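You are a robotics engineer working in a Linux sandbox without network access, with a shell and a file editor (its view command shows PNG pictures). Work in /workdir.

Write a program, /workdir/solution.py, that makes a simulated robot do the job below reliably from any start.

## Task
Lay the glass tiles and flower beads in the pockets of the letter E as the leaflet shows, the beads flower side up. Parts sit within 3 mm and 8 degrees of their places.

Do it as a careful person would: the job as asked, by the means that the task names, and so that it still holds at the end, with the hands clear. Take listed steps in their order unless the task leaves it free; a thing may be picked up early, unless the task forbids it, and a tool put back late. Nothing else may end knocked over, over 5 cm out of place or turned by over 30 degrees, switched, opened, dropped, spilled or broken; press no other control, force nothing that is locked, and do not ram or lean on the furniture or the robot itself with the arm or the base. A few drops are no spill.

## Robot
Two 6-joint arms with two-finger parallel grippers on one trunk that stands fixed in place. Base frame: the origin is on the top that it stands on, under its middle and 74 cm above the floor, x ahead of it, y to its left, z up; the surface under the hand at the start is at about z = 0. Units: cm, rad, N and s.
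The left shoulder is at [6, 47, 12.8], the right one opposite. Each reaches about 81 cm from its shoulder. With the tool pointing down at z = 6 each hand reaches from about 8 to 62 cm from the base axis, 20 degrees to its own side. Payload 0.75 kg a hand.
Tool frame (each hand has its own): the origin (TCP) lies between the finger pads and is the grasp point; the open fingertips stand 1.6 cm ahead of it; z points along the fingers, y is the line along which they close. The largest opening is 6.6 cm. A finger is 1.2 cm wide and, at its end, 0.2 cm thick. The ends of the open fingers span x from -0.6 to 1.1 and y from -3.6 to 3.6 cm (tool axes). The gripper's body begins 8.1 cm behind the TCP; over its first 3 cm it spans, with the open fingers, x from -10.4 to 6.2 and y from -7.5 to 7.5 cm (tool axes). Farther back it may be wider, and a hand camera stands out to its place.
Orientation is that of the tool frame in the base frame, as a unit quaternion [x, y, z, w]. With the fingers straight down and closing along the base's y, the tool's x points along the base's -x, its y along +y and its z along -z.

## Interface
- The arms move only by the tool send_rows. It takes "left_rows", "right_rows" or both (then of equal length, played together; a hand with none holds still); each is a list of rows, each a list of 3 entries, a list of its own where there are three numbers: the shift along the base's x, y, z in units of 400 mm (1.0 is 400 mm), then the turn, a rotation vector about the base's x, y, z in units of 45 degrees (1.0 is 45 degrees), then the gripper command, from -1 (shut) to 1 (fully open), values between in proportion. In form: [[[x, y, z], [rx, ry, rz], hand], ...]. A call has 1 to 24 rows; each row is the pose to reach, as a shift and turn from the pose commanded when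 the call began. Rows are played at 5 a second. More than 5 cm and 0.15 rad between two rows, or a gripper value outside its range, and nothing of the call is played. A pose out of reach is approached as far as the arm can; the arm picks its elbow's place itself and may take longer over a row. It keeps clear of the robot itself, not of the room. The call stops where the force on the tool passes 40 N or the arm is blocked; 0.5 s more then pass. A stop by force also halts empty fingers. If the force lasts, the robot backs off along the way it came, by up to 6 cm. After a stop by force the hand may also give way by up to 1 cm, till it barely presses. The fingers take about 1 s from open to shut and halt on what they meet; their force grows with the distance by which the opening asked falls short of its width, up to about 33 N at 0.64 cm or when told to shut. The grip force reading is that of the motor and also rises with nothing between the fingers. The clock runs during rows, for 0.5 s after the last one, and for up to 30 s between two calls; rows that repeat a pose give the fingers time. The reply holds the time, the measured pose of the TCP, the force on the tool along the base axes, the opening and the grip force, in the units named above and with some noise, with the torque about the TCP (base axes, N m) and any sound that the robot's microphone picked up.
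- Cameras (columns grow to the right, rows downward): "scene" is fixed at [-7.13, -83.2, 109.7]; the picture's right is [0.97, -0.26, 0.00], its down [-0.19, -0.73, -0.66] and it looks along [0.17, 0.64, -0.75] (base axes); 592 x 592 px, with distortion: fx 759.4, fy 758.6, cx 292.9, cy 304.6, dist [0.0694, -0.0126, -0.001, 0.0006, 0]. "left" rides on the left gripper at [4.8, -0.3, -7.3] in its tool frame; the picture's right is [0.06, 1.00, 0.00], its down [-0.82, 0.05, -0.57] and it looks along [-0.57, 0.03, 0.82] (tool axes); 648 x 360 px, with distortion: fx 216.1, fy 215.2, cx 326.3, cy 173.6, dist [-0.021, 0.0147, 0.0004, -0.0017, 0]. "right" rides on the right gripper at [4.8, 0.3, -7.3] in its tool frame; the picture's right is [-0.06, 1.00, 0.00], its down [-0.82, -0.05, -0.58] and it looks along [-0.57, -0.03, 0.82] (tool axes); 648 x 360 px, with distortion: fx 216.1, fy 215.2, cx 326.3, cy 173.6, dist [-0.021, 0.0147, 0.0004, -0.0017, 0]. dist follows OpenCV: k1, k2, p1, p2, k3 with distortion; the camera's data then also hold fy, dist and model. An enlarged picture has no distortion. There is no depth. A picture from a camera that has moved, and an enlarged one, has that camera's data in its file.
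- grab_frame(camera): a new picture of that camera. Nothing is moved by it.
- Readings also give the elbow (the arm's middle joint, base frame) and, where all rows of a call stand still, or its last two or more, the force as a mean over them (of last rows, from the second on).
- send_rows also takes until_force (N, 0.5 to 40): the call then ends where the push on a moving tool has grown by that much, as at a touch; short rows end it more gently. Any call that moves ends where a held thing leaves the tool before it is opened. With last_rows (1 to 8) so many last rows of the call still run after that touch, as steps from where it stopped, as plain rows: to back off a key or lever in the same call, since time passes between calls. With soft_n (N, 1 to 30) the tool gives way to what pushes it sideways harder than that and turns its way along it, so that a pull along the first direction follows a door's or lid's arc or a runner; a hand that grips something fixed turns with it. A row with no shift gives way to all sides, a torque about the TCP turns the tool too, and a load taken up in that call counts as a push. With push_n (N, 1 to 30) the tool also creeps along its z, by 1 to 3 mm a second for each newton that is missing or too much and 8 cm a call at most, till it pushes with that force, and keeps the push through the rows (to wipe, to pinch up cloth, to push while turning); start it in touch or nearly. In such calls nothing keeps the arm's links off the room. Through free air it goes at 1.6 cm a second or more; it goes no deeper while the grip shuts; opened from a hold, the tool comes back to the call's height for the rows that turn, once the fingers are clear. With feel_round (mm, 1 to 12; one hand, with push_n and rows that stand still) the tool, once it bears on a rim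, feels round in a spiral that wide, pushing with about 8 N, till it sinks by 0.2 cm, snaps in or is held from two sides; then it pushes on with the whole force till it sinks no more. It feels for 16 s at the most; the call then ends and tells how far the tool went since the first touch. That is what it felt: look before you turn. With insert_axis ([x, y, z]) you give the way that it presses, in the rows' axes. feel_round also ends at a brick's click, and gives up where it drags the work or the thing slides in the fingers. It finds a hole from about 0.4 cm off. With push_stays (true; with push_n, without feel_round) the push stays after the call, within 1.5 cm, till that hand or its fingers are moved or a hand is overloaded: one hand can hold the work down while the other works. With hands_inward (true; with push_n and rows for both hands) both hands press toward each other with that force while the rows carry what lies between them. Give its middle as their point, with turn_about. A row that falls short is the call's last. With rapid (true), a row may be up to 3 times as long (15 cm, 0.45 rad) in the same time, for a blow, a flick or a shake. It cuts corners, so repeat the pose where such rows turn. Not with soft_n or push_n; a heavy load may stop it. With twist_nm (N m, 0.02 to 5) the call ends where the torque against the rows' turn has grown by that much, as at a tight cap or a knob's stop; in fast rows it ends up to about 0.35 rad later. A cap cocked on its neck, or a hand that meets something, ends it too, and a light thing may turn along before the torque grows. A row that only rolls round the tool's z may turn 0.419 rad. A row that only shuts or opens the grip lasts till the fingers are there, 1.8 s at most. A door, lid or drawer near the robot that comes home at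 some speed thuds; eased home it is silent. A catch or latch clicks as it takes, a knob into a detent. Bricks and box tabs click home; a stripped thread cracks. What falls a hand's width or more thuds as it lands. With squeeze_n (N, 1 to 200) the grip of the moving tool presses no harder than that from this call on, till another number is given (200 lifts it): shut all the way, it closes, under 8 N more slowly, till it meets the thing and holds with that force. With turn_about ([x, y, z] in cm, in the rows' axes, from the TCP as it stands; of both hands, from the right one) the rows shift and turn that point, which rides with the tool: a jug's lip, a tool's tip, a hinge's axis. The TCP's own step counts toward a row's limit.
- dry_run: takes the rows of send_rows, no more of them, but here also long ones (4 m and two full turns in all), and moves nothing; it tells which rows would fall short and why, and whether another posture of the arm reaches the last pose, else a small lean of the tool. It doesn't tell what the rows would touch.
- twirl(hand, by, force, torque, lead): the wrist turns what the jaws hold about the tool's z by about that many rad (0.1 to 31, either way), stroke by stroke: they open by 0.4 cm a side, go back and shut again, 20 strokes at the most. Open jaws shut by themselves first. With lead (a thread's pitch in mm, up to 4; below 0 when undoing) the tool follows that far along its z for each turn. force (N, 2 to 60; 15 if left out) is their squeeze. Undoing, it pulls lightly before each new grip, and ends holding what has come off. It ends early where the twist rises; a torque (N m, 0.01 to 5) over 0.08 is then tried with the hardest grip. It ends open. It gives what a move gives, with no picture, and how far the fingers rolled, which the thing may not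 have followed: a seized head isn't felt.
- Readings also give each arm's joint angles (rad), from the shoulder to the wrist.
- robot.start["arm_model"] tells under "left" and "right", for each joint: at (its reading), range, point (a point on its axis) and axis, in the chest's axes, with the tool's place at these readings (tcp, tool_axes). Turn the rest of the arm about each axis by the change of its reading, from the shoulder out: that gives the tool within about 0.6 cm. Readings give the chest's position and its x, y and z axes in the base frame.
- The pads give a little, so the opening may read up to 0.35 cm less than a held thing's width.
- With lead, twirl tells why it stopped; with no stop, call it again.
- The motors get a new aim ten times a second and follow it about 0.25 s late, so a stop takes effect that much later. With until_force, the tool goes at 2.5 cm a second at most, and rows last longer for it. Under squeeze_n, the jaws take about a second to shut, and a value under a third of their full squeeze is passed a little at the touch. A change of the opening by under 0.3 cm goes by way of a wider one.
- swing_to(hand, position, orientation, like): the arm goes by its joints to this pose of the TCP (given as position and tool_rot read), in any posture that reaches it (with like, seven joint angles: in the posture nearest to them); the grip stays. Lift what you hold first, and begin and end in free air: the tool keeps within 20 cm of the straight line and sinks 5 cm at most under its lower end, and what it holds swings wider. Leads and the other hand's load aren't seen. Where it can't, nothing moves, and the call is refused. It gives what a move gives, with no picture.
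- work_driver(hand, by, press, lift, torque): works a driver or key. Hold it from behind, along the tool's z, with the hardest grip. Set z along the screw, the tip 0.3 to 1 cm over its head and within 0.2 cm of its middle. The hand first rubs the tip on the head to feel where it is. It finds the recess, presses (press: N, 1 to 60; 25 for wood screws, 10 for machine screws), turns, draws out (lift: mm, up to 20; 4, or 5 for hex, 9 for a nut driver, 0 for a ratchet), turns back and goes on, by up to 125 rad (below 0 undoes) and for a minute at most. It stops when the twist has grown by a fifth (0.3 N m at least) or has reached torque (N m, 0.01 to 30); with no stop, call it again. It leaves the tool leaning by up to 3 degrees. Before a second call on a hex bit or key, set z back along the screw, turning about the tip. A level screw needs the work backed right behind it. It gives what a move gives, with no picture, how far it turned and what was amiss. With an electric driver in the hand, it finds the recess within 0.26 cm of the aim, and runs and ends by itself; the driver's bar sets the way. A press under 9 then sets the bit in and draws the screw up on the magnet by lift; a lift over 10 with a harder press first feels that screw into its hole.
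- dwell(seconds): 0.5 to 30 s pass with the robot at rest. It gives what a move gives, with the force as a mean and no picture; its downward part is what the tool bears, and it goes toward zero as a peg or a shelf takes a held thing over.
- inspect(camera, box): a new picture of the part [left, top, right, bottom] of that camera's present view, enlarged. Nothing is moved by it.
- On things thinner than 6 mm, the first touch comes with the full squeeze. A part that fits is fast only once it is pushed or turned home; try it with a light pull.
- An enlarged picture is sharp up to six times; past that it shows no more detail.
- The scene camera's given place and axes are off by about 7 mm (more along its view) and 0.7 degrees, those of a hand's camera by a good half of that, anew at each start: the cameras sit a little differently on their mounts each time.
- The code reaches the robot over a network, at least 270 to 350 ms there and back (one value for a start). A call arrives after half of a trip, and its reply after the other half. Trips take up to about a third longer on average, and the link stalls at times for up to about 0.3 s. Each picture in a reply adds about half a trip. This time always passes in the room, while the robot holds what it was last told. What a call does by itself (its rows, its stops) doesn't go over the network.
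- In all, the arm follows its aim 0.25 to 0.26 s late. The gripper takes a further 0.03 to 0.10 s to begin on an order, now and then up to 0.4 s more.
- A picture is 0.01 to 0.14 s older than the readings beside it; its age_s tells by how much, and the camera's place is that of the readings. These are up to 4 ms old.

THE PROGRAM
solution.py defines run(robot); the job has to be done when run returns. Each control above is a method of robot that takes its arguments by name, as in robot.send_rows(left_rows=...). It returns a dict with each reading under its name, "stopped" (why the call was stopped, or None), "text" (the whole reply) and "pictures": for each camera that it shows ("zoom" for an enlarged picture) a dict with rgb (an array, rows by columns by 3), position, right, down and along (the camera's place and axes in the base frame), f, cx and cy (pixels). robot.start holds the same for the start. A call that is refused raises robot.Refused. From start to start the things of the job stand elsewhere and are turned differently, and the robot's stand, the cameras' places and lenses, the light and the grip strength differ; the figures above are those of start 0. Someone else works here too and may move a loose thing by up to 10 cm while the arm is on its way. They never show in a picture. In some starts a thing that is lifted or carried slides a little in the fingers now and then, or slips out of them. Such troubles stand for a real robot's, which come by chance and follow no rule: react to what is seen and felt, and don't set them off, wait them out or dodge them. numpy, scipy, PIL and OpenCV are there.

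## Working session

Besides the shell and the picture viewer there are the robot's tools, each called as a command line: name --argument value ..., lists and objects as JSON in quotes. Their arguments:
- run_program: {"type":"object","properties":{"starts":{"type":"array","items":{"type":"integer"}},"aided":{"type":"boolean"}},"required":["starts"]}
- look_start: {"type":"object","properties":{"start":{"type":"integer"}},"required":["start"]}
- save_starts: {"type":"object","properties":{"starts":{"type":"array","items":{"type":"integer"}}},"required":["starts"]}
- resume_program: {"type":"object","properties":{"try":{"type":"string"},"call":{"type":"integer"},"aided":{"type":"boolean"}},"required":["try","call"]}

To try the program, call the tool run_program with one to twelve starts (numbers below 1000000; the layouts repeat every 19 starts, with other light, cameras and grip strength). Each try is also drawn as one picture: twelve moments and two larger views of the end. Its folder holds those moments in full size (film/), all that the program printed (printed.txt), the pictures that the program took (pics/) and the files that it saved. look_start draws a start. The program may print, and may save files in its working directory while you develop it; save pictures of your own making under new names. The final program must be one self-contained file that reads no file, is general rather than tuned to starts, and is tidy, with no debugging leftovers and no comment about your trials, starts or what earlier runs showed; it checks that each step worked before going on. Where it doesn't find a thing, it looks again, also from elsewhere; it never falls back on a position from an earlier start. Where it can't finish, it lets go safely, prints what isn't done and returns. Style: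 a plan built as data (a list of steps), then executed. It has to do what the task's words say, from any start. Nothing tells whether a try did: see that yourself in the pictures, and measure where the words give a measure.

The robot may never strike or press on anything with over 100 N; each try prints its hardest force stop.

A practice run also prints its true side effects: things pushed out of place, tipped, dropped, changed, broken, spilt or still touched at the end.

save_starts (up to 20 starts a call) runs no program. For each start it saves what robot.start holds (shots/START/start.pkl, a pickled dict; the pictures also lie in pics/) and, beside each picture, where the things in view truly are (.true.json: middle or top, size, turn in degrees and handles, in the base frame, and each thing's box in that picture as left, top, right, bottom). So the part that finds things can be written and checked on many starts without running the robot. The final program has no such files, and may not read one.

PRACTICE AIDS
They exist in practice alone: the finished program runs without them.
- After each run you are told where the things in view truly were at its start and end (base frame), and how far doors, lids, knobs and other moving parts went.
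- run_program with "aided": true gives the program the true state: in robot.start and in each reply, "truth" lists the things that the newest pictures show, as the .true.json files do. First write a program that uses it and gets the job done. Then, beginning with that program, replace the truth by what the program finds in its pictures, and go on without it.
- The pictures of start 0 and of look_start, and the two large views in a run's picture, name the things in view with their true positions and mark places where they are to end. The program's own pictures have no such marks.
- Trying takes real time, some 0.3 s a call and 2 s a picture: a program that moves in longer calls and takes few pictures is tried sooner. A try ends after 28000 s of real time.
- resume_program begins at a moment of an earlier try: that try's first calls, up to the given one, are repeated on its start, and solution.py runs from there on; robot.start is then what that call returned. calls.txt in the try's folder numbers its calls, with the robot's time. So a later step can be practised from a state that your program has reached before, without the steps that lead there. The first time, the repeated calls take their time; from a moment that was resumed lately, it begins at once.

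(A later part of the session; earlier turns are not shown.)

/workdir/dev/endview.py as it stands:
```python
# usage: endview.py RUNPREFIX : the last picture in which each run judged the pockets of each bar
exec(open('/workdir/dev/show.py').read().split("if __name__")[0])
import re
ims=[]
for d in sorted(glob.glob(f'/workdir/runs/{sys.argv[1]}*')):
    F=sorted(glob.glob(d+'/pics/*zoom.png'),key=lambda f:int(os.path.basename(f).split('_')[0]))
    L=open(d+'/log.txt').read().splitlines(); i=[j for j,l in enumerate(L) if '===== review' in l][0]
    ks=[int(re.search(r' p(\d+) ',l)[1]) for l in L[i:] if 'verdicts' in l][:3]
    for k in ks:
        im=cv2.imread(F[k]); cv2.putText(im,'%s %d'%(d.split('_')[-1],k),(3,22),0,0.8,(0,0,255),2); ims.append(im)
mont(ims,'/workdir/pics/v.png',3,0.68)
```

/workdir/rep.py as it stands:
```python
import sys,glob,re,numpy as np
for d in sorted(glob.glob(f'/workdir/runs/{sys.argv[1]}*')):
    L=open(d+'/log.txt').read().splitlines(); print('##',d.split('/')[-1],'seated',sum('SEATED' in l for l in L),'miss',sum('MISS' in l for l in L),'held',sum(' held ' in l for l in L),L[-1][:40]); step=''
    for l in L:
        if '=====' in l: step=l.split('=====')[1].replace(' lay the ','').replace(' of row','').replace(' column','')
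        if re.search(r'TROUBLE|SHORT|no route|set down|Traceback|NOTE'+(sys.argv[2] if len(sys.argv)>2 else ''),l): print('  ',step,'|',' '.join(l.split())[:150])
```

```bash
cd /workdir && cat dev/p0_head.py dev/p6_job.py
```

```text
"""Lay the tiles and flower beads into the pockets of the letter E.

Lengths are in cm, angles in rad, and poses are 4 x 4 matrices.
"""
from collections import namedtuple
from functools import lru_cache, partial
from itertools import product

import cv2
import numpy as np
from numpy.linalg import inv, norm
from scipy.optimize import least_squares, linear_sum_assignment
from scipy.spatial.transform import Rotation

# ------------------------------------------------------------------ the job

LEAFLET_STEPS = [('green', [(0, 0), (0, 2), (3, 2), (6, 0), (6, 2)]),
                 ('yellow', [(0, 1), (2, 0), (4, 0), (6, 1)]),
                 ('blue', [(3, 0), (3, 3)]), ('red', [(0, 3), (6, 3)]),
                 ('white', [(1, 0), (3, 1), (5, 0)])]
COLOURS = {pocket: colour for colour, pockets in LEAFLET_STEPS for pocket in pockets}
REST = np.array([25, 0, 24, 0, 0])
ASLANT = np.radians(22)


class Job:
    def __init__(self, robot):
        self.robot, self.table = robot, Table()
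        self.arms = [Arm(robot, 'left'), Arm(robot, 'right')]
        self.scenes, self.scene_error = [], np.eye(4)
        self.empty_spots = []     # where a hand looked for a part in vain
        self.searches = 0         # how often the whole table has been searched in vain
        self.last_place = None    # where a part was that has been moved
        self.lost = None          # the colour of a part that has fallen or sits badly, and about where it is
        self.load = None          # the part that is held
        self.reviewed = []        # the pockets that have passed the last check
        self.trouble = None       # what has gone wrong and still has to be recovered from
        DEV['job'] = self  # DEV

    # moving

    def travel(self, arm, tip, *onward):
        """Move to a pose by a free route, if there is one and the onward poses are in reach from there."""
        for chain in routes(arm, tip, self.table.obstacles())[:3]:
            if arm.can_follow(chain + list(onward)):
                arm.follow(chain)
                log('   went', arm.side, arm.polar(tip), len(chain), (tip - arm.tip())[:3, 3] * 10)  # DEV
                return True
        log('   no route', arm.side, arm.polar(tip))  # DEV
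        return False

    def park(self, arm):
        rest = arm.from_polar(*REST)
        if norm((arm.tip() - rest)[:3, 3]) > 4 and not self.travel(arm, rest):
            raise Trouble('the arm has no way back')

    def go(self, arm, tip, *onward):
        self.park(self.arms[arm is self.arms[0]])
        return self.travel(arm, tip, *onward)

    def view(self, arms, target, height, turn=0.0, slant=0.0, box=WIDE_BOX):
        """Take a picture of a point from above or aslant, with whichever of these hands does it best."""
        lack = self.table.obstacles()
        options = [(cost, arm, tip) for arm in arms for cost, tip in viewpoints(arm, target, height, turn, slant, lack)]
        for _, arm, tip in sorted(options, key=lambda option: option[0])[:8]:
            arm.opening = SHUT if arm.holding() else WIDEST
            if self.go(arm, tip):
                return arm.look(box)
        raise Trouble('no hand can look there')

    def scene(self):
        high, wide = self.robot.start['pictures']['scene']['rgb'].shape[:2]
        pic = Picture(self.robot.inspect(camera='scene', box=[0, 0, wide, high])['pictures']['zoom'])
        pic.pose = pic.pose @ self.scene_error
        keep(pic)  # DEV
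        return pic

    # finding the letter and the leaflet

    def find_letter(self, pic, least):
        """Search a whole picture for the letter."""
        hidden = self.hand_mask(pic)
        fits = [fit_letter(pic, inv(pic.pose) @ guess, 1.0, hidden, self.table.filled) for guess in letter_guesses(pic, hidden)]
        fit = max(fits, key=lambda fit: fit.found * fit.share)
        log('find letter', fit.found, fit.share, deg(pic.grounded(fit.pose, LETTER_TOP)))  # DEV
        if fit.share < least or fit.found < 80:
            return False
        self.table.letter = pic.grounded(fit.pose, LETTER_TOP)
        return True

    def hand_mask(self, pic):
        """The pixels that the fingers and what they hold cover."""
        held = [carry(self.load.seen, 1.05 * self.load.shape.corners)] if self.load and pic.fingers else []
        return pic.mask(pic.fingers + held, 3)

    def track_letter(self, pic, doubt):
        """The letter's pose in a hand's picture, or None if it is not where it was."""
        guess, hidden = inv(pic.pose) @ self.table.letter, self.hand_mask(pic)
        fit = (seek_letter if doubt > 1.5 else fit_letter)(pic, guess, doubt, hidden, self.table.filled)
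        if fit.share < 0.8 and doubt < 1.5:
            fit = fit_letter(pic, guess, 1.5, hidden, self.table.filled)
        log('  letter', fit.found, fit.share, deg(inv(self.table.letter) @ pic.pose @ fit.pose))  # DEV
        if fit.share < 0.65 or fit.found < 25 or apart(pic.pose @ fit.pose, self.table.letter) > max(1.8, doubt - 2.2):
            return None
        self.table.letter = pic.grounded(fit.pose, LETTER_TOP)
        return fit.pose

    def sight_letter(self, pic, arm, doubt):
        """The letter's pose in a hand's picture. If it is gone, it is looked for from high up and with the scene camera."""
        seen = self.track_letter(pic, doubt)
        if seen is not None:
            return seen
        for turn in (0, 1.0, -1.0):
            if self.find_letter(self.view([arm], self.table.letter[:3, 3], 20, turn), 0.7):
                raise Trouble('the letter had been moved')
            self.park(arm)
            if self.find_letter(self.scene(), 0.5):
                raise Trouble('the letter had been moved')
        raise Trouble('the letter is not to be seen')

    def overviews(self):
        """Pictures of the whole table: the scene camera's, then the hands' from high up."""
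        yield self.scenes[-1]
        for arm in self.arms:
            for lean in (0, 0.4):
                arm.sweep([38, 0.9 * arm.sign, 30, 0, lean])
                yield arm.look(WIDE_BOX)
            arm.sweep(REST)

    def get_bearings(self):
        """Draw the arms back, and find the letter and the leaflet behind it."""
        self.scenes.append(self.scene())
        for arm in self.arms:
            arm.sweep(REST)
        self.scenes.append(self.scene())
        table = self.table
        for pic in self.overviews():
            if table.letter is None:
                self.find_letter(pic, 0.5)
            if table.letter is not None and table.leaflet is None:
                fit = fit_leaflet(pic, inv(pic.pose) @ shift(*table.letter[:2, 3] + [18, 0]), 20, self.hand_mask(pic))
                log('leaflet', fit.found, fit.share, deg(level(pic.pose @ fit.pose, 0)))  # DEV
                if fit.found > 50 and fit.share > 0.4:
                    table.leaflet = level(pic.pose @ fit.pose, 0)
            if table.leaflet is not None:
                return
        raise Trouble('the letter or the leaflet is not to be seen')

    def calibrate(self, arm):
        """Learn from three views of the letter where the fingertips and the camera truly are."""
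        views, fingers, usual = [], [], arm.tip_as_given
        for height, turn in ((11, 0), (9, -0.8), (7, 0.8)):
            pic = self.view([arm], self.table.letter[:3, 3], height, turn * arm.sign)
            fit = fit_fingers(pic, usual, arm.width)
            if fit.share > 0.7:
                fingers.append(untwist(inv(usual) @ fit.pose))
            log('  fingers', fit.share, deg(inv(usual) @ fit.pose))  # DEV
            views.append((arm.tool(), self.sight_letter(pic, arm, 6)))
        if not fingers:
            raise Trouble('the fingertips are not to be seen')
        arm.tip_in_camera = usual @ twist(np.median(fingers, 0))
        arm.views = views
        letter = fit_errors([arm], self.table.letter)
        if letter is None:
            raise Trouble('the views of the letter do not agree')
        self.table.letter = arm.letter = letter

    def match_hands(self):
        """Make the two arms agree on where the letter is. One that saw it before it was moved looks again."""
        for arm in self.arms:
            self.sight_letter(self.view([arm], self.table.letter[:3, 3], 9), arm, 6)
            log('  again', deg(inv(arm.letter) @ self.table.letter))  # DEV
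            if apart(self.table.letter, arm.letter) > 0.5 or abs(yaw_of(inv(arm.letter) @ self.table.letter)) > 0.03:
                self.calibrate(arm)
        letter = fit_errors(self.arms, self.table.letter)
        self.table.letter = self.table.letter if letter is None else letter
        log('  letter at', deg(self.table.letter))  # DEV

    def measure_leaflet(self):
        """Correct the leaflet's place with a hand's camera, in a view where the fingers leave its sides free."""
        table = self.table
        for (height, turn), arm in product(((22, -1.0), (28, -0.4), (28, -1.5)), self.arms):
            pic = self.view([arm], table.letter[:3, 3] + [6, 0, 0], height, turn * arm.sign, box=WHOLE_BOX)
            fit = fit_leaflet(pic, inv(pic.pose) @ table.leaflet, 15, self.hand_mask(pic))
            log('leaflet by hand', fit.found, fit.share, deg(inv(table.leaflet) @ pic.pose @ fit.pose))  # DEV
            if fit.found > 90 and fit.share > 0.65:
                table.leaflet = level(pic.pose @ fit.pose, 0)
                return
        raise Trouble('the edges of the leaflet are not to be seen')

    # finding the parts

    def take_stock(self):
        """Set the scene camera right by the letter, and list the parts that it shows."""
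        for arm in self.arms:
            self.park(arm)
        pic = self.scene()
        expected = inv(pic.pose) @ self.table.letter
        fit = fit_letter(pic, expected, 8.0, self.hand_mask(pic))
        turn = np.cross(*(T[:3, 3] / norm(T[:3, 3]) for T in (fit.pose, expected)))
        log('scene letter', fit.found, fit.share, deg(inv(self.table.letter) @ pic.grounded(fit.pose, LETTER_TOP)))  # DEV
        if fit.share > 0.6 and fit.found > 80 and norm(turn) < 0.06:
            self.scene_error = twist(np.r_[0, 0, 0, turn])
        self.scenes[1:] = [pic]
        for pic in self.scenes[::-1]:
            pic.pose = pic.pose @ self.scene_error
            self.note_parts(pic)
        log('stock', turn * 1000, len(self.table.loose))  # DEV

    def note_parts(self, pic, spared=None):
        """Bring the list of loose parts up to date with a picture. A spared part stays on it, seen or not."""
        table = self.table
        view = Overview(pic, 0.9, 0.25, table.covered(pic) | self.hand_mask(pic))
        spots = [(xy, colour) for xy, colour in view.spots() if min(norm(xy - arm.shoulder[:2]) for arm in self.arms) < 72]
        for xy, colour in spots:
            part = min(table.loose, key=lambda part: part.distance(xy), default=None)
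            if part is None or part.distance(xy) > 2.4:
                doubtful = colour == 'white' or not pic.fingers
                if not doubtful or all(norm(xy - empty) > 2.4 for empty in self.empty_spots):
                    table.loose.append(Part(colour, shift(*xy)))
                    log('  new part', colour, xy)  # DEV
            elif pic.fingers and view.shows(xy, 1.2) and (not part.measured or part.colour == 'white' != colour):
                part.pose, part.measured = shift(*xy), False
                part.colour = part.colour if colour == 'white' else colour
        for part in table.loose[:]:
            unseen = part is not spared and all(part.distance(xy) > 2.4 for xy, _ in spots)
            if pic.fingers and not part.measured and unseen and view.shows(part.pose[:2, 3], 3.0):
                self.strike_off(part)

    def strike_off(self, part):
        log('  gone', part.colour, part.pose[:2, 3])  # DEV
        self.table.loose.remove(part)
        self.empty_spots.append(part.pose[:2, 3])

    def listed(self, colour):
        return [part for part in self.table.loose if part.colour == colour]

    def lookouts(self):
        """Where a search looks, from what height and with what turn. After a search in vain, the views differ."""
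        offset, askance = 6 * rot_z(2.4 * self.searches)[0] * bool(self.searches), 0.8 * np.sin(2 * self.searches)
        last_place, self.last_place = self.last_place, None
        yield from ((last_place, 16, turn) for turn in (0, 1.5, -1.5) if last_place is not None)
        yield from ((spot + offset, 22, askance) for spot in grid([22, 36, 6, 50], [12, 35, -12, -35], [0]))
        for part in sorted(self.table.loose, key=lambda part: part.colour != 'white'):      # glare can bleach any colour
            if not part.measured:
                yield part.pose[:3, 3], 8, askance

    def search(self, colour):
        """Look over the table until a loose part of this colour turns up."""
        for number, (target, height, turn) in enumerate(self.lookouts()):
            log('NOTE search', colour, target)  # DEV
            try:
                self.note_parts(self.view(self.arms, target, height, turn))
            except Trouble:
                self.recover()
            if number % 4 == 0 and not self.listed(colour):
                self.note_parts(self.scene())
            if self.listed(colour):
                return
        self.searches += 1
        self.empty_spots, self.lost = [], (colour, self.table.letter[:3, 3])
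        raise Trouble(f'no {colour} part is to be seen')

    def measure(self, pic, part, doubt):
        """Fit a loose part in a hand's picture. Tells whether it is there and of the colour that it seemed to have."""
        hidden, guess = pic.mask(pic.fingers, 2), inv(pic.pose) @ part.pose
        if part.measured:
            spans, shapes = (doubt, doubt, doubt / 2, 0.12), [part.shape]
        else:
            spans, shapes, guess = (1.0, 1.0, 0, np.pi / 4), [TILE, BEAD], guess @ shift(z=0.2)
        fits = [(fit_part(pic, guess, shape, spans, hidden), shape) for shape in shapes]
        fit, shape = max(fits, key=lambda pair: pair[0].score)
        if not part.astray and part.pose[2, 3] < LETTER_TOP / 2:
            fit = fit_lying(pic, fit, shape, hidden)
        colour = part_colour(pic, fit.pose, shape, hidden)
        log('  part', part.colour, colour, np.array([(f.share, f.score) for f, _ in fits]).ravel(), deg(inv(part.pose) @ pic.pose @ fit.pose), 'at', (pic.pose @ fit.pose)[:3, 3], abs(petals(pic, fit.pose)))  # DEV
        log('  outlined', fit.share, outlined(pic, fit.pose, shape, hidden))  # DEV
        if fit.share + outlined(pic, fit.pose, shape, hidden) < 1.2 or not colour or shape is not shape_of(colour):
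            self.last_place = part.pose[:3, 3]
            if part.astray or any(part.distance(spot) < 1.5 for spot in self.empty_spots):
                self.lost = part.colour, self.last_place
            self.strike_off(part)
            return False
        turn = np.angle(petals(pic, fit.pose)) / 8 if shape.round and not part.astray else 0
< truncated lines 285-406 >
..., doubt):
            raise Trouble('the part is not where it was')
        return grip_pose(part.pose, yaw_of(hold.tip if hold.askew else part.pose), hold.lean, hold.offset)

    def reach_round(self, part, hold):
        """Lower the fingers round a part, looking as they go down. If they rest on something, they are narrowed."""
        arm = hold.arm
        log('pick', arm.side, part.colour, part.pose[:3, 3], arm.polar(hold.tip), hold.cost, hold.opening, "NOTE offset" * bool(hold.offset), "NOTE askew" * hold.askew)  # DEV
        part.pose = turned_like(part.pose, yaw_of(hold.tip), part.shape.period)
        tip = self.sight_part(part, hold, 0.9)
        arm.step(over(hold, tip, 1.1), turn=True)
        for opening, leeway in ((hold.opening, 0.13), (AMPLE if hold.askew else NARROW - 0.1, 0.32)):
            arm.opening = opening
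            arm.settle(over(hold, tip, 1.0), (opening - 2.2) / 5, 0.4, 3)
            if (arm.tip() - tip)[2, 3] > 1.45:
                raise Trouble('something is in the way of the fingers')
            for _ in range(2):
                arm.settle(tip, 0.2, 0.09, 2)
                tip = self.sight_part(part, hold, 0.3)
                miss = (arm.tip() - tip)[:3, 3]
                log('  grip miss', miss * 10)  # DEV
                if norm(miss[:2]) < 0.3 and -0.13 < miss[2] < leeway:
                    return
            log('NOTE second descent')  # DEV
        raise Trouble('the fingers do not get round the part')

    def lift(self, part, hold, ready):
        """Shut the fingers and lift the part. They square it to themselves, unless they catch it by its corners."""
        arm = hold.arm
        arm.grip(SHUT)
        too_wide = arm.width > 2 * PART_HALF + 0.05
        if too_wide and not hold.askew:
            arm.grip(ROOMY)
            raise Trouble('the fingers have caught more than the part')
        self.table.loose.remove(part)
        self.load, part.arm, part.ready, part.failures = part, arm, ready, 0
        x, _, z = carry(part.held, [0, 0, PART_HIGH / 2])
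        skew = yaw_of(part.pose) - yaw_of(arm.tip()) if hold.askew and (too_wide or part.shape.round) else 0
        part.seen = arm.tip_in_camera @ pose(rot_y(np.pi + part.lean), (x, 0, z)) @ flat(0, 0, -PART_HIGH / 2, skew)
        log('  shut', arm.width, deg(pose(rot_y(np.pi)) @ part.held))  # DEV
        arm.step(over(hold, arm.tip(), 2.5))
        self.check_load()

    def check_load(self):
        """Make sure that the part is still held, and see how it sits in the fingers."""
        part = self.load
        if not part.arm.holding():
            raise Trouble('the part is not in the fingers')
        pic = part.arm.look(CLOSE_BOX)
        fit = fit_held(pic, part.seen, part.shape, pic.mask(pic.fingers, 1))
        log('  held', part.arm.width, fit.share, fit.score, deg(inv(part.seen) @ fit.pose))  # DEV
        if fit.share > 0.55:
            part.seen = fit.pose
        elif not part.arm.still_holding():
            raise Trouble('the part has slipped out')
        if fit.share <= 0.55 or not part.held_well():
            part.ready = False
            log('NOTE poor hold')  # DEV
        log('  grip height', deg(pose(rot_y(np.pi)) @ part.held))  # DEV

    def carrying_look(self):
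        """A wide picture from the carrying hand. If the part has slid in the fingers, it is measured afresh."""
        part, arm = self.load, self.load.arm
        pic = arm.look(WIDE_BOX)
        fit = fit_edges(pic, part.seen, part.shape.sunk.details, (0.2, 0.1, 0.005, 0.005, 0.005, 0.03), (3, 2, 2), 0.02,
                        hidden=pic.mask(pic.fingers, 1))
        log('  still', arm.width, fit.share, fit.score, deg(inv(part.seen) @ fit.pose))  # DEV
        if not arm.holding() or fit.share < 0.65 or norm((fit.pose - part.seen)[:3, 3]) > 0.05:
            self.check_load()
        return pic

    def bringing(self, place, height, turn=True):
        """The tip pose that brings the held part to a height over a place."""
        held = self.load.held
        axes = place if turn else self.load.arm.tip() @ held
        return pose(axes[:3, :3], place[:3, 3] + [0, 0, height]) @ inv(held)

    def sight_pocket(self, pocket, doubt):
        """The pose of a pocket's seat as the carrying hand sees it, and the held part's pose in that seat's frame."""
        part, arm = self.load, self.load.arm
        pic = self.carrying_look()
        letter = self.sight_letter(pic, arm, doubt)
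        seat = turned_like(pic.pose @ letter @ seat_in_letter(pocket), yaw_of(pic.pose @ part.seen), part.shape.period)
        log('  MISS', deg(inv(seat) @ pic.pose @ part.seen), arm.reading[arm.side + '_ft_force'])  # DEV
        return seat, untwist(inv(seat) @ pic.pose @ part.seen)

    def insert(self, pocket):
        """Carry the held part over its pocket, line it up by sight, set it in and let go."""
        part, arm, lack = self.load, self.load.arm, self.table.obstacles(letter=False)
        options = puts(part, self.table.seat(pocket), lack)[:4]
        put = next((put for put in options if self.go(arm, shift(z=2.2) @ put.tip)), None)
        lean, lowered, bias = part.lean, 0, np.zeros(2)
        if put: log('drop', pocket, arm.polar(put.tip), put.cost, put.opening)  # DEV
        for attempt in range(20 if put else 0):
            seat, miss = self.sight_pocket(pocket, 0.5 if attempt else 4)
            height, askew = miss[2], norm(miss[3:])
            if not part.ready:
                return
            if lowered and height + PART_HALF * norm(miss[3:5]) < 0.32 and np.abs(miss[:2]).max() < 0.17:
                if height > 0.1:
                    arm.step(self.bringing(seat, -0.03, turn=False), touching=True)
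                self.release(put.opening)
                self.table.filled.append(pocket)
                if not self.verdicts(arm.look(WIDE_BOX), [pocket])[pocket]:
                    self.confirm(pocket)
                return
            if abs(part.lean - lean) > 0.1:
                raise Trouble('the part has swung in the fingers')
            if lowered and height < POCKET_DEPTH + 0.08:      # it rests on the rim: aim off the other way
                bias = np.clip(0.7 * bias - 0.5 * miss[:2], -0.09, 0.09)
                log('  bias', bias * 10)  # DEV
            seat, off = seat @ shift(*bias), np.abs(miss[:2] - bias).max()
            aligned = off < (0.105 if attempt < 8 else 0.14) and askew < 0.05 and height < 1.1
            lowered = lowered + 1 if aligned and lowered < 2 else 0
            if lowered:
                arm.step(self.bringing(seat, 0.22 - 0.12 * lowered, turn=False), touching=True)
            elif askew > 0.05 or off > 0.45 or height > 2:
                arm.step(self.bringing(seat, 1.45), turn=True)
            else:
                arm.step(self.bringing(seat, 0.75, turn=False))
        part.ready = False
        raise Trouble('the part does not go into its pocket')

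    def release(self, opening):
        arm, self.load = self.load.arm, None
        arm.grip(opening)
        arm.step(shift(z=2.4) @ arm.tip())

    def free_places(self, drops, tilt, lack):
        """Spots on the bare table for the held part, each with the way to put it there. The handiest come first."""
        part, arm, table = self.load, self.load.arm, self.table
        ground, options = Overview(self.scenes[-1], 0, 0.25, table.covered(self.scenes[-1])), []
        spots = [spot for spot in grid(np.arange(10, 45, 3.0), np.arange(-36, 37, 3.0), [0])
                 if lack(pointing(spot + [0, 0, GRIP_HEIGHT], 0), WIDEST) < 0.1 and table.room(spot) > 5.5]
        middle = np.mean([arm.shoulder] + [drop.arm.shoulder for drop in drops[:1]], 0) * [0, 0.45, 0] + [18, 0, 0]
        for spot in sorted(spots, key=lambda spot: norm(spot - middle)):
            place = flat(*spot, yaw_of(table.letter))
            for put in puts(part, place, lack, tilt)[:1] if len(options) < 24 and ground.plain(spot[:2]) else []:
                onward = effort(holds(self.arms, place, part.shape.period, lack), drops) if drops else 0
                options.append((put.cost + onward, spot, put))
        return [(spot, put) for _, spot, put in sorted(options, key=lambda option: option[0])]

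    def set_down(self, pocket=None):
        """Lay the held part on the table, from where it goes well into its pocket; failing that, where it came from."""
        part, arm, table, lack = self.load, self.load.arm, self.table, self.table.obstacles()
        tilt = part.lean - np.clip(part.lean, *LEAN_RANGE)
        options = [(spot, put, 4.5) for spot, put in self.free_places(self.drops(pocket) if pocket else [], tilt, lack)[:8]]
        options += [(part.pose[:3, 3], put, 2.8) for put in puts(part, level(part.pose), lack, tilt)[:2]]
        for spot, put, room in options:
            log('set down', spot, arm.polar(put.tip), tilt)  # DEV
            place = put.tip @ part.held
            above = [shift(z=6) @ put.tip @ shift(x=back) for back in (3, 0)]
            if not any(np.isfinite(arm.strain(tip)) and self.go(arm, tip) for tip in above):
                continue
            self.note_parts(self.carrying_look())
            if table.room(spot) > room and self.go(arm, self.bringing(place, 1.5)):
                arm.step(self.bringing(place, 0.7), turn=True)
                for height in (0, -0.2):
                    arm.step(self.bringing(place, height, turn=False), touching=True)
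                log('  put', (arm.tip() @ part.held)[:3, 3])  # DEV
                table.loose.append(Part(part.colour, level(arm.tip() @ part.held, 0)))
                return self.release(ROOMY)
        raise Trouble('there is no room to lay the part down')

    # checking

    def verdicts(self, pic, pockets):
        """For each of these pockets, whether a picture shows it well filled. None if it does not tell."""
        letter = self.track_letter(pic, 0.5)
        return {pocket: None if letter is None else judge_seat(pic, letter @ seat_in_letter(pocket), COLOURS[pocket])
                for pocket in pockets}

    def confirm(self, pocket):
        """Look at a filled pocket from several sides. If the part sits badly, the pocket counts as empty again."""
        verdicts = []
        for turn in (0, 1.2, -1.2, 2.2):
            log('NOTE unconfirmed', pocket)  # DEV
            top = carry(self.table.seat(pocket), [0, 0, PART_HIGH])
            verdicts.append(self.verdicts(self.view(self.arms, top, 5.5, turn, ASLANT), [pocket])[pocket])
            if verdicts[-1]:
                return
        if verdicts.count(False) > 1:
            self.table.filled.remove(pocket)
            self.lost = COLOURS[pocket], self.table.seat(pocket)[:3, 3]
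            raise Trouble('the part does not sit in its pocket')

    # the steps

    def fill(self, pocket):
        """Get the right part into a pocket, by way of the table if one hand cannot do it alone."""
        for _ in range(10):
            if pocket in self.table.filled:
                return
            if not self.load:
                self.fetch(pocket)
            elif self.load.ready and self.load.colour == COLOURS[pocket]:
                self.insert(pocket)
            else:
                self.set_down(pocket)
        raise Trouble('the pocket is still empty')

    def review(self):
        """Look over all the pockets once more."""
        table = self.table
        for row in (0, 3, 6):
            pic = self.view(self.arms, carry(table.letter, pocket_at((row, 1.5))), 7, slant=ASLANT / 2)
            verdicts = self.verdicts(pic, [pocket for pocket in table.filled if pocket not in self.reviewed])
            self.reviewed += [pocket for pocket in verdicts if verdicts[pocket]]

    def put_right(self, pocket):
        """Take a closer look at a pocket that did not pass the review, and fill it if need be."""
        if pocket in self.table.filled and pocket not in self.reviewed:
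            self.confirm(pocket)
        self.fill(pocket)

    def empty_hands(self):
        if self.load:
            self.set_down()

    def recover(self):
        """After a trouble: note a lost part, and lift the hands clear, straight up or else along the fingers."""
        self.trouble = None
        if self.load and not self.load.arm.still_holding():
            self.lost, self.load = (self.load.colour, self.load.arm.tip()[:3, 3]), None
        for arm, straight_up in product(self.arms, (True, False)):
            tip, rise = arm.tip(), CRUISE - arm.tip()[2, 3]
            if rise > (0.5 if straight_up else 1.2):
                try:
                    arm.step(shift(z=rise) @ tip if straight_up else tip @ shift(z=-rise))
                except (Trouble, self.robot.Refused):
                    continue


# ------------------------------------------------------------------ the plan

Step = namedtuple('Step', 'stage name action args')


def make_plan(job):
    """The steps in their order. If the preparing fails, the work is left out, but never the ending."""
    return ([Step('prepare', 'find the letter and the leaflet', job.get_bearings, ())]
            + [Step('prepare', f'calibrate the {arm.side} hand', job.calibrate, (arm,)) for arm in job.arms]
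            + [Step('prepare', 'match the two hands', job.match_hands, ()),
               Step('work', 'measure the leaflet', job.measure_leaflet, ()),
               Step('work', 'list the parts', job.take_stock, ())]
            + [Step('work', f'lay {describe(pocket)}', job.fill, (pocket,)) for pocket in COLOURS]
            + [Step('work', 'review the pockets', job.review, ())]
            + [Step('work', f'put right {describe(pocket)}', job.put_right, (pocket,)) for pocket in COLOURS]
            + [Step('end', 'empty the hands', job.empty_hands, ())]
            + [Step('end', f'draw the {arm.side} hand back', job.park, (arm,)) for arm in job.arms])


def describe(pocket):
    kind = 'bead' if COLOURS[pocket] in BEADS else 'tile'
    return f'the {COLOURS[pocket]} {kind} of row {pocket[0] + 1}, column {pocket[1] + 1}'


def carry_out(job, step):
    """Take a step, afresh after each trouble. Tells whether it has succeeded."""
    for _ in range(6):
        try:
            if job.trouble:
                job.recover()
            step.action(*step.args)
            return True
        except Exception as trouble:
            log('TROUBLE', trouble, '' if isinstance(trouble, Trouble) else 'Traceback ' + traceback.format_exc())  # DEV
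            job.trouble = trouble
    print(f'Could not {step.name}: {job.trouble}.')
    return False


def run(robot):
    job, prepared = Job(robot), True
    for step in make_plan(job):
        if prepared or step.stage == 'end':
            log('=====', step.name)  # DEV
            if not carry_out(job, step) and step.stage == 'prepare':
                prepared = False
    for pocket in COLOURS:
        if pocket not in job.table.filled:
            print(f'Not done: {describe(pocket)} does not sit in its pocket.')
```

run_program --starts '[1011,3012,1007,6040,29,52]'

```text
start 1011: the program ran to its end; ended at 718 s after 561 calls; force stops 0; side effects: none; picture: runs/026_start1011/film.png
truly, at the start (base frame, cm): pocketed ee letter middle [30.7, -1.6, 1.3], turned -93.0 degrees; glass tile middle [15.7, 8.4, 0.6], turned 178.0 degrees; glass tile middle [23.8, 37.2, 0.6], turned 87.0 degrees; glass tile middle [39.7, 16.0, 0.6], turned 177.0 degrees; flower bead middle [23.8, 15.0, 1.0], turned 142.0 degrees; glass tile middle [33.1, 36.2, 0.6], turned -65.0 degrees; glass tile middle [19.3, 26.9, 1.0], turned 122.0 degrees; flower bead middle [38.3, 23.9, 0.6], turned 169.0 degrees; glass tile middle [32.5, 16.7, 1.0], turned -47.0 degrees; glass tile middle [30.5, -15.7, 1.0], turned -20.0 degrees; flower bead middle [15.3, -36.9, 0.6], turned -178.0 degrees; glass tile middle [32.7, -37.1, 0.6], turned 66.0 degrees; glass tile middle [11.1, -30.2, 0.6], turned 146.0 degrees; glass tile middle [15.2, 0.4, 0.6], turned -57.0 degrees; glass tile middle [42.1, -30.6, 0.6], turned -96.0 degrees; glass tile middle [4.9, -13.3, 0.6], turned 143.0 degrees
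truly, at the end (base frame, cm): pocketed ee letter middle [31.5, -1.4, 1.3], turned -93.0 degrees; glass tile middle [40.7, 2.7, 2.7], turned 177.0 degrees; glass tile middle [22.6, 0.6, 2.7], turned -3.0 degrees; glass tile middle [22.4, -2.4, 2.7], turned 177.0 degrees; flower bead middle [22.2, -5.4, 2.7], turned 132.0 degrees; glass tile middle [37.7, 2.8, 2.7], turned -2.0 degrees; glass tile middle [40.5, -0.3, 2.7], turned 87.0 degrees; flower bead middle [31.7, 3.1, 2.7], turned 176.0 degrees; glass tile middle [31.6, 0.1, 2.7], turned -93.0 degrees; glass tile middle [22.8, 3.5, 2.7], turned -3.0 degrees; flower bead middle [31.4, -5.9, 2.7], turned -139.0 degrees; glass tile middle [28.7, 3.2, 2.7], turned 177.0 degrees; glass tile middle [25.8, 3.4, 2.7], turned 87.0 degrees; glass tile middle [31.4, -2.9, 2.7], turned -3.0 degrees; glass tile middle [34.8, 3.0, 2.7], turned -3.0 degrees; glass tile middle [40.4, -3.4, 2.7], turned 178.0 degrees

start 3012: the program ran to its end; ended at 719 s after 559 calls; force stops 0; side effects: none; picture: runs/026_start3012/film.png
truly, at the start (base frame, cm): pocketed ee letter middle [34.0, 11.2, 1.3], turned 96.0 degrees; glass tile middle [25.5, 24.6, 1.0], turned -178.0 degrees; glass tile middle [47.4, 24.7, 0.6], turned -11.0 degrees; glass tile middle [28.1, 37.4, 1.0], turned -13.0 degrees; flower bead middle [37.0, 24.4, 1.0], turned 137.0 degrees; glass tile middle [40.0, 46.2, 0.6], turned -179.0 degrees; glass tile middle [47.1, 41.4, 0.6], turned -3.0 degrees; flower bead middle [34.2, 35.2, 1.0], turned -150.0 degrees; glass tile middle [31.1, 48.3, 0.6], turned -101.0 degrees; glass tile middle [34.6, -21.4, 0.6], turned -68.0 degrees; flower bead middle [45.8, -18.8, 0.6], turned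 93.0 degrees; glass tile middle [46.6, 0.4, 0.6], turned -44.0 degrees; glass tile middle [32.6, 0.8, 0.6], turned -87.0 degrees; glass tile middle [57.1, -12.9, 0.6], turned -108.0 degrees; glass tile middle [17.3, 13.9, 0.6], turned 143.0 degrees; glass tile middle [40.3, -13.4, 1.0], turned 167.0 degrees
truly, at the end (base frame, cm): pocketed ee letter middle [34.1, 11.5, 1.3], turned 96.0 degrees; glass tile middle [43.4, 8.0, 2.7], turned -175.0 degrees; glass tile middle [31.6, 6.8, 2.7], turned 6.0 degrees; glass tile middle [34.0, 13.0, 2.7], turned -85.0 degrees; flower bead middle [24.6, 15.2, 2.7], turned 95.0 degrees; glass tile middle [34.2, 10.1, 2.7], turned 95.0 degrees; glass tile middle [43.1, 11.0, 2.7], turned 6.0 degrees; flower bead middle [33.6, 16.1, 2.7], turned 140.0 degrees; glass tile middle [40.5, 7.6, 2.7], turned -84.0 degrees; glass tile middle [42.9, 13.8, 2.7], turned -84.0 degrees; flower bead middle [34.5, 7.0, 2.7], turned 51.0 degrees; glass tile middle [25.2, 9.2, 2.7], turned -84.0 degrees; glass tile middle [28.6, 6.5, 2.7], turned 6.0 degrees; glass tile middle [25.0, 12.1, 2.7], turned -85.0 degrees; glass tile middle [37.4, 7.4, 2.7], turned 96.0 degrees; glass tile middle [25.5, 6.2, 2.7], turned -175.0 degrees

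start 1007: the program ran to its end; ended at 760 s after 558 calls; force stops 0; side effects: none; picture: runs/026_start1007/film.png
truly, at the start (base frame, cm): pocketed ee letter middle [34.9, 6.2, 1.3], turned 92.0 degrees; glass tile middle [49.9, 27.9, 0.6], turned -94.0 degrees; glass tile middle [7.4, 11.8, 0.6], turned 34.0 degrees; glass tile middle [5.3, 30.1, 0.6], turned -34.0 degrees; flower bead middle [40.0, 40.0, 0.6], turned 62.0 degrees; glass tile middle [11.7, 19.4, 0.6], turned -35.0 degrees; glass tile middle [18.7, 10.9, 0.6], turned 106.0 degrees; flower bead middle [41.6, 24.4, 0.6], turned 133.0 degrees; glass tile middle [43.0, -7.3, 0.6], turned -26.0 degrees; glass tile middle [6.0, -14.5, 0.6], turned -180.0 degrees; flower bead middle [9.1, -25.4, 0.6], turned -110.0 degrees; glass tile middle [41.3, -25.3, 0.6], turned 72.0 degrees; glass tile middle [32.6, -34.5, 0.6], turned 47.0 degrees; glass tile middle [43.9, -12.6, 0.6], turned -72.0 degrees; glass tile middle [17.6, 2.8, 0.6], turned 50.0 degrees; glass tile middle [35.8, -23.3, 1.0], turned -179.0 degrees
truly, at the end (base frame, cm): pocketed ee letter middle [35.1, 6.3, 1.3], turned 92.0 degrees; glass tile middle [44.2, 2.3, 2.7], turned -87.0 degrees; glass tile middle [32.3, 1.7, 2.7], turned 2.0 degrees; glass tile middle [35.0, 7.8, 2.7], turned 3.0 degrees; flower bead middle [25.9, 10.5, 2.7], turned 2.0 degrees; glass tile middle [35.1, 4.8, 2.7], turned -88.0 degrees; glass tile middle [38.2, 2.0, 2.7], turned 92.0 degrees; flower bead middle [34.8, 10.9, 2.7], turned 47.0 degrees; glass tile middle [41.3, 2.0, 2.7], turned -88.0 degrees; glass tile middle [44.0, 8.2, 2.7], turned -178.0 degrees; flower bead middle [35.2, 1.8, 2.7], turned -177.0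 degrees; glass tile middle [26.1, 4.3, 2.7], turned 92.0 degrees; glass tile middle [29.3, 1.5, 2.7], turned 2.0 degrees; glass tile middle [26.0, 7.3, 2.7], turned 3.0 degrees; glass tile middle [44.1, 5.2, 2.7], turned 2.0 degrees; glass tile middle [26.2, 1.3, 2.7], turned -87.0 degrees

start 6040: the program ran to its end; ended at 784 s after 663 calls; force stops 0; side effects: none; picture: runs/026_start6040/film.png
truly, at the start (base frame, cm): pocketed ee letter middle [30.8, -1.6, 1.3], turned 90.0 degrees; glass tile middle [11.5, -1.2, 0.6], turned -36.0 degrees; glass tile middle [10.3, 5.3, 0.6], turned 129.0 degrees; glass tile middle [9.9, 17.6, 0.6], turned 38.0 degrees; flower bead middle [24.3, 31.7, 0.6], turned -79.0 degrees; glass tile middle [12.8, 35.8, 0.6], turned 148.0 degrees; glass tile middle [9.0, 27.1, 0.6], turned 144.0 degrees; flower bead middle [39.9, 19.6, 0.6], turned -88.0 degrees; glass tile middle [24.5, 36.2, 0.6], turned -118.0 degrees; glass tile middle [13.9, -7.7, 0.6], turned -29.0 degrees; flower bead middle [37.2, -23.0, 0.6], turned 15.0 degrees; glass tile middle [26.7, 15.5, 1.0], turned -168.0 degrees; glass tile middle [36.5, -34.0, 0.6], turned 39.0 degrees; glass tile middle [21.4, -19.4, 1.0], turned 28.0 degrees; glass tile middle [38.4, 12.0, 0.6], turned 72.0 degrees; flower bead middle [6.3, -7.4, 0.6], turned 147.0 degrees
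truly, at the end (base frame, cm): pocketed ee letter middle [27.6, 2.2, 1.3], turned 89.0 degrees; glass tile middle [36.5, -2.5, 2.7], turned 90.0 degrees; glass tile middle [18.6, 0.8, 2.7], turned 89.0 degrees; glass tile middle [18.7, 3.8, 2.7], turned -1.0 degrees; flower bead middle [18.7, 6.9, 2.7], turned -91.0 degrees; glass tile middle [27.6, 0.7, 2.7], turned 89.0 degrees; glass tile middle [30.6, -2.4, 2.7], turned 178.0 degrees; flower bead middle [27.7, 6.7, 2.7], turned -136.0 degrees; glass tile middle [21.6, -2.2, 2.7], turned -91.0 degrees; glass tile middle [27.7, 3.6, 2.7], turned 0.0 degrees; flower bead middle [27.5, -2.4, 2.7], turned -91.0 degrees; glass tile middle [36.6, 0.5, 2.7], turned 179.0 degrees; glass tile middle [33.6, -2.4, 2.7], turned -1.0 degrees; glass tile middle [18.6, -2.2, 2.7], turned 89.0 degrees; glass tile middle [24.5, -2.2, 2.7], turned 89.0 degrees; glass tile middle [36.6, 3.5, 2.7], turned 90.0 degrees

start 29: the program ran to its end; ended at 733 s after 603 calls; force stops 0; side effects: none; picture: runs/026_start29/film.png
truly, at the start (base frame, cm): pocketed ee letter middle [34.0, 11.2, 1.3], turned 96.0 degrees; glass tile middle [25.5, 24.6, 1.0], turned -178.0 degrees; glass tile middle [47.4, 24.7, 0.6], turned -11.0 degrees; glass tile middle [28.1, 37.4, 1.0], turned -13.0 degrees; flower bead middle [37.0, 24.4, 1.0], turned 137.0 degrees; glass tile middle [40.0, 46.2, 0.6], turned -179.0 degrees; glass tile middle [47.1, 41.4, 0.6], turned -3.0 degrees; flower bead middle [34.2, 35.2, 1.0], turned -150.0 degrees; glass tile middle [31.1, 48.3, 0.6], turned -101.0 degrees; glass tile middle [34.6, -21.4, 0.6], turned -68.0 degrees; flower bead middle [45.8, -18.8, 0.6], turned 93.0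 degrees; glass tile middle [46.6, 0.4, 0.6], turned -44.0 degrees; glass tile middle [32.6, 0.8, 0.6], turned -87.0 degrees; glass tile middle [57.1, -12.9, 0.6], turned -108.0 degrees; glass tile middle [17.3, 13.9, 0.6], turned 143.0 degrees; glass tile middle [40.3, -13.4, 1.0], turned 167.0 degrees
truly, at the end (base frame, cm): pocketed ee letter middle [40.4, 12.1, 1.3], turned 97.0 degrees; glass tile middle [40.2, 13.6, 2.7], turned -173.0 degrees; glass tile middle [37.9, 7.3, 2.7], turned 8.0 degrees; glass tile middle [49.8, 8.8, 2.7], turned -83.0 degrees; flower bead middle [48.7, 17.8, 2.7], turned 97.0 degrees; glass tile middle [40.7, 10.6, 2.7], turned 97.0 degrees; glass tile middle [31.7, 9.5, 2.7], turned 7.0 degrees; flower bead middle [39.7, 16.6, 2.7], turned 142.0 degrees; glass tile middle [35.0, 7.0, 2.7], turned -83.0 degrees; glass tile middle [32.0, 6.5, 2.7], turned -83.0 degrees; flower bead middle [40.9, 7.6, 2.7], turned -172.0 degrees; glass tile middle [49.4, 11.7, 2.7], turned -83.0 degrees; glass tile middle [46.8, 8.4, 2.7], turned 7.0 degrees; glass tile middle [49.1, 14.8, 2.7], turned -173.0 degrees; glass tile middle [43.9, 8.0, 2.7], turned 97.0 degrees; glass tile middle [31.2, 12.4, 2.7], turned 7.0 degrees

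start 52: the program ran to its end; ended at 701 s after 543 calls; force stops 0; side effects: none; picture: runs/026_start52/film.png
truly, at the start (base frame, cm): pocketed ee letter middle [30.0, -10.0, 1.3], turned -90.0 degrees; glass tile middle [25.3, 17.4, 1.0], turned 90.0 degrees; glass tile middle [42.9, -0.1, 0.6], turned 164.0 degrees; glass tile middle [11.7, 20.4, 0.6], turned -136.0 degrees; flower bead middle [11.2, -2.3, 0.6], turned -160.0 degrees; glass tile middle [11.4, -8.5, 0.6], turned -179.0 degrees; glass tile middle [44.1, 24.5, 0.6], turned -37.0 degrees; flower bead middle [32.0, 3.0, 1.0], turned -141.0 degrees; glass tile middle [43.0, 5.5, 0.6], turned 52.0 degrees; glass tile middle [13.2, -15.9, 0.6], turned -173.0 degrees; flower bead middle [34.5, -26.2, 1.0], turned -171.0 degrees; glass tile middle [27.6, -43.9, 0.6], turned 162.0 degrees; glass tile middle [44.3, -17.8, 0.6], turned -100.0 degrees; glass tile middle [13.3, -27.0, 0.6], turned 36.0 degrees; glass tile middle [8.2, -35.9, 0.6], turned 150.0 degrees; glass tile middle [24.8, -19.2, 0.6], turned 2.0 degrees
truly, at the end (base frame, cm): pocketed ee letter middle [30.0, -10.0, 1.3], turned -90.0 degrees; glass tile middle [21.0, -5.5, 2.7], turned 91.0 degrees; glass tile middle [27.0, -5.5, 2.7], turned -180.0 degrees; glass tile middle [21.0, -11.5, 2.7], turned -180.0 degrees; flower bead middle [39.0, -14.5, 2.7], turned -135.0 degrees; glass tile middle [36.1, -5.5, 2.7], turned 90.0 degrees; glass tile middle [33.0, -5.5, 2.7], turned -90.0 degrees; flower bead middle [30.1, -5.5, 2.7], turned 179.0 degrees; glass tile middle [24.1, -5.5, 2.7], turned -180.0 degrees; glass tile middle [39.0, -11.6, 2.7], turned -180.0 degrees; flower bead middle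 [30.0, -14.5, 2.7], turned -135.0 degrees; glass tile middle [39.0, -8.6, 2.7], turned -90.0 degrees; glass tile middle [30.1, -8.5, 2.7], turned -90.0 degrees; glass tile middle [39.0, -5.6, 2.7], turned 90.0 degrees; glass tile middle [21.1, -8.5, 2.7], turned -180.0 degrees; glass tile middle [30.0, -11.5, 2.7], turned 0.0 degrees
```

```bash
cd /workdir && python3 rep.py 026 | grep -v "no route\|NOTE search\|unconfirmed" | cut -c1-220; grep -h "leaflet\|scene letter\|stock" runs/026*/log.txt | cut -c1-200; python3 dev/endview.py 026
```

```text
## 026_start1007 seated 38 miss 88 held 20  759.8 p197 cpu 49.48
## 026_start1011 seated 35 miss 85 held 18  717.5 p198 cpu 49.20
## 026_start29 seated 33 miss 78 held 18  732.5 p206 cpu 58.87
    calibrate the right hand | 49.4 p9 TROUBLE the letter had been moved
   green tile 7, 3 | 289.9 p76 set down [10. 6. 0.] [53.21 1.5 0.64 0.21 0.38] 0.00
   yellow tile 7, 2 | 460.4 p124 NOTE second descent
## 026_start3012 seated 32 miss 88 held 18  718.7 p195 cpu 47.37
   green tile 7, 3 | 252.1 p64 set down [13. 6. 0.] [53.29 1.44 0.66 0.24 -0.01] 0.00
## 026_start52 seated 34 miss 85 held 16  700.4 p189 cpu 47.07
   green tile 7, 1 | 184.6 p45 TROUBLE the part is not where it was
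   yellow tile 7, 2 | 384.3 p105 pick right yellow [ 7.61 -35.85 -0.05] [11.82 1.41 0.7 -0.35 -0.56] 4.84 3.70 NOTE offset
## 026_start6040 seated 34 miss 78 held 17  784.1 p216 cpu 59.20
    calibrate the left hand | 23.1 p5 TROUBLE the letter had been moved
   white tile 2, 1 | 637.3 p176 pick left white [12.4 35.88 0.17] [12.85 -1.05 0.94 0. -0.66] 0.00 4.50 NOTE askew
   white tile 2, 1 | 645.1 p179 NOTE poor hold
   white tile 2, 1 | 645.1 p179 set down [31. 36. 0.] [27.84 -0.41 0.72 0.41 -0.58] -0.14
   0.0 p-1 ===== find the letter and the leaflet
   6.6 p1 leaflet 134 0.77 [511.05  74.37   0.     0.     0.     1.56]
  58.2 p9 ===== measure the leaflet
  68.2 p10 leaflet by hand 129 0.84 [-12.28 -41.14   1.44  -0.17  -0.11   1.03]
  72.9 p11 scene letter 562 0.93 [ 33.02 -13.11   0.     0.     0.     0.16]
  72.9 p11 stock [-15.98   1.64   1.96] 20
   0.0 p-1 ===== find the letter and the leaflet
   6.5 p1 leaflet 197 0.96 [459.39  26.56   0.     0.     0.    -5.28]
  58.4 p9 ===== measure the leaflet
  67.8 p10 leaflet by hand 135 0.73 [-6.72 11.47  4.92  0.79  0.41  0.34]
  72.8 p11 scene letter 521 0.87 [19.44 -4.67  0.    0.    0.   -0.65]
  72.8 p11 stock [  8.44 -11.42   0.4 ] 16
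   0.0 p-1 ===== find the letter and the leaflet
  11.0 p2 leaflet 54 0.95 [555.29 158.19   0.     0.     0.     3.07]
  87.2 p17 ===== measure the leaflet
  96.7 p18 leaflet by hand 100 0.79 [-27.02  25.54   0.45  -0.06  -0.09   1.1 ]
 100.7 p19 scene letter 543 0.90 [  9.87 -10.16   0.     0.     0.    -1.  ]
 100.7 p19 stock [-4.64  0.96 -0.2 ] 7
   0.0 p-1 ===== find the letter and the leaflet
   7.5 p1 leaflet 103 0.50 [459.78 124.1    0.     0.     0.     4.08]
  58.3 p9 ===== measure the leaflet
  67.8 p10 leaflet by hand 39 0.89 [73.42 83.59  0.01  0.01 -0.01 -0.11]
  77.0 p11 leaflet by hand 163 1.00 [70.94 54.37  1.71  0.16  0.53  0.6 ]
  82.5 p12 scene letter 538 0.89 [-19.95  35.53   0.     0.     0.    -0.12]
  82.5 p12 stock [14.63  7.57  0.15] 17
   0.0 p-1 ===== find the letter and the leaflet
   6.7 p1 leaflet 175 1.00 [499.79 -18.21   0.     0.     0.    -6.65]
  58.9 p9 ===== measure the leaflet
  68.5 p10 leaflet by hand 142 0.90 [-10.83   2.06   4.72   0.71   0.37   1.75]
  74.0 p11 scene letter 572 0.95 [-2.71  3.5   0.    0.    0.   -0.78]
  74.0 p11 stock [0.23 3.11 0.11] 16
   0.0 p-1 ===== find the letter and the leaflet
   6.3 p1 leaflet 139 0.67 [424.03 -75.72   0.     0.     0.     1.37]
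  70.8 p13 ===== measure the leaflet
  80.2 p14 leaflet by hand 149 0.86 [ 17.29 -11.07   2.73  -0.19   0.42  -2.14]
  84.8 p15 scene letter 518 0.86 [10.99 17.26  0.    0.    0.    0.23]
  84.8 p15 stock [14.56 -3.37  1.2 ] 18Traceback (most recent call last):
  File "/workdir/dev/endview.py", line 11, in <module>
    mont(ims,'/workdir/pics/v.png',3,0.68)
    ~~~~^^^^^^^^^^^^^^^^^^^^^^^^^^^^^^^^^^
  File "/workdir/mont.py", line 9, in mont
    h=max(i.shape[0] for i in ims); w=max(i.shape[1] for i in ims)
ValueError: max() iterable argument is empty
```

```bash
cd /workdir && cat dev/endview.py; cat rep.py; ls runs/026_start1011 | head; tail -30 runs/026_start1011/log.txt | cut -c1-200
```

```text
# usage: endview.py RUNPREFIX : the last picture in which each run judged the pockets of each bar
exec(open('/workdir/dev/show.py').read().split("if __name__")[0])
import re
ims=[]
for d in sorted(glob.glob(f'/workdir/runs/{sys.argv[1]}*')):
    F=sorted(glob.glob(d+'/pics/*zoom.png'),key=lambda f:int(os.path.basename(f).split('_')[0]))
    L=open(d+'/log.txt').read().splitlines(); i=[j for j,l in enumerate(L) if '===== review' in l][0]
    ks=[int(re.search(r' p(\d+) ',l)[1]) for l in L[i:] if 'verdicts' in l][:3]
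    for k in ks:
        im=cv2.imread(F[k]); cv2.putText(im,'%s %d'%(d.split('_')[-1],k),(3,22),0,0.8,(0,0,255),2); ims.append(im)
mont(ims,'/workdir/pics/v.png',3,0.68)
import sys,glob,re,numpy as np
for d in sorted(glob.glob(f'/workdir/runs/{sys.argv[1]}*')):
    L=open(d+'/log.txt').read().splitlines(); print('##',d.split('/')[-1],'seated',sum('SEATED' in l for l in L),'miss',sum('MISS' in l for l in L),'held',sum(' held ' in l for l in L),L[-1][:40]); step=''
    for l in L:
        if '=====' in l: step=l.split('=====')[1].replace(' lay the ','').replace(' of row','').replace(' column','')
        if re.search(r'TROUBLE|SHORT|no route|set down|Traceback|NOTE'+(sys.argv[2] if len(sys.argv)>2 else ''),l): print('  ',step,'|',' '.join(l.split())[:150])
calls.txt
film
film.png
log.pkl
log.txt
pics
printed.txt
solution.py
 701.9 p195 ===== put right the green tile of row 7, column 1
 701.9 p195 NOTE unconfirmed (6, 0)
 705.7 p195    went left [48.39 -1.2   5.5  -0.    0.38] 4 [-2.5   0.36  0.03]
 705.7 p196   letter 161 0.99 [ 0.02  0.57 -0.07  0.1  -0.13  0.12]
 705.7 p196 SEATED? green 0.81 0.21 green 0.90 [ 0.47 -0.02 -0.15 -0.07  0.1  -0.05] 0.22
 705.7 p196 ===== put right the green tile of row 7, column 3
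 705.7 p196 ===== put right the yellow tile of row 1, column 2
 705.7 p196 ===== put right the yellow tile of row 3, column 1
 705.7 p196 ===== put right the yellow tile of row 5, column 1
 705.7 p196 ===== put right the yellow tile of row 7, column 2
 705.7 p196 ===== put right the blue bead of row 4, column 1
 705.7 p196 NOTE unconfirmed (3, 0)
 709.4 p196    went left [52.76 -1.04  5.5  -0.    0.38] 7 [ 1.4  -0.95 -2.81]
 709.4 p197   letter 185 0.99 [ 0.32 -0.05 -0.42  0.05 -0.11 -0.01]
 709.4 p197 SEATED? blue 0.69 0.28 blue 0.78 [-0.34 -0.59 -0.07 -0.03  0.07 -0.  ] 0.94
 709.4 p197 ===== put right the blue bead of row 4, column 4
 709.4 p197 ===== put right the red bead of row 1, column 4
 709.4 p197 ===== put right the red bead of row 7, column 4
 709.4 p197 ===== put right the white tile of row 2, column 1
 709.4 p197 ===== put right the white tile of row 4, column 2
 709.4 p197 ===== put right the white tile of row 6, column 1
 709.4 p197 NOTE unconfirmed (5, 0)
 712.2 p197    went left [49.7  -1.14  5.5  -0.    0.38] 4 [ 0.82  2.05 -0.88]
 712.2 p198   letter 164 0.99 [ 0.51  0.42 -0.41 -0.03 -0.16 -0.09]
 712.2 p198 SEATED? white 0.60 0.05 white 0.77 [ 0.14 -0.35  0.34  0.04 -0.01 -0.12] 0.11
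 712.2 p198 ===== empty the hands
 712.2 p198 ===== draw the left hand back
 717.5 p198    went left [25.  0. 24.  0.  0.] 15 [-1.66  3.75 -7.45]
 717.5 p198 ===== draw the right hand back
 717.5 p198 cpu 49.20
```

```bash
cd /workdir && ls runs/026_start1011/film; tail -25 runs/026_start1011/calls.txt | cut -c1-150; ls runs/026_start1011/pics | tail -12
```

```text
00_0s.png
01_39s.png
02_64s.png
03_97s.png
04_139s.png
05_174s.png
06_243s.png
07_301s.png
08_415s.png
09_569s.png
10_632s.png
11_718s.png
537 677.2 s inspect
538 678.2 s dry_run
539 682.7 s send_rows
540 683.0 s dry_run
541 687.1 s send_rows
542 687.4 s inspect
543 689.6 s dry_run
544 693.9 s send_rows
545 694.3 s dry_run
546 698.5 s send_rows
547 698.8 s inspect
548 700.2 s dry_run
549 701.9 s send_rows
550 702.3 s inspect
551 703.9 s dry_run
552 705.7 s send_rows
553 706.0 s inspect
554 707.0 s dry_run
555 709.4 s send_rows
556 709.7 s inspect
557 710.4 s dry_run
558 712.2 s send_rows
559 712.5 s inspect
560 713.4 s dry_run
561 717.5 s send_rows
593_zoom.json
593_zoom.png
598_zoom.json
598_zoom.png
602_zoom.json
602_zoom.png
605_zoom.json
605_zoom.png
608_zoom.json
608_zoom.png
611_zoom.json
611_zoom.png
```

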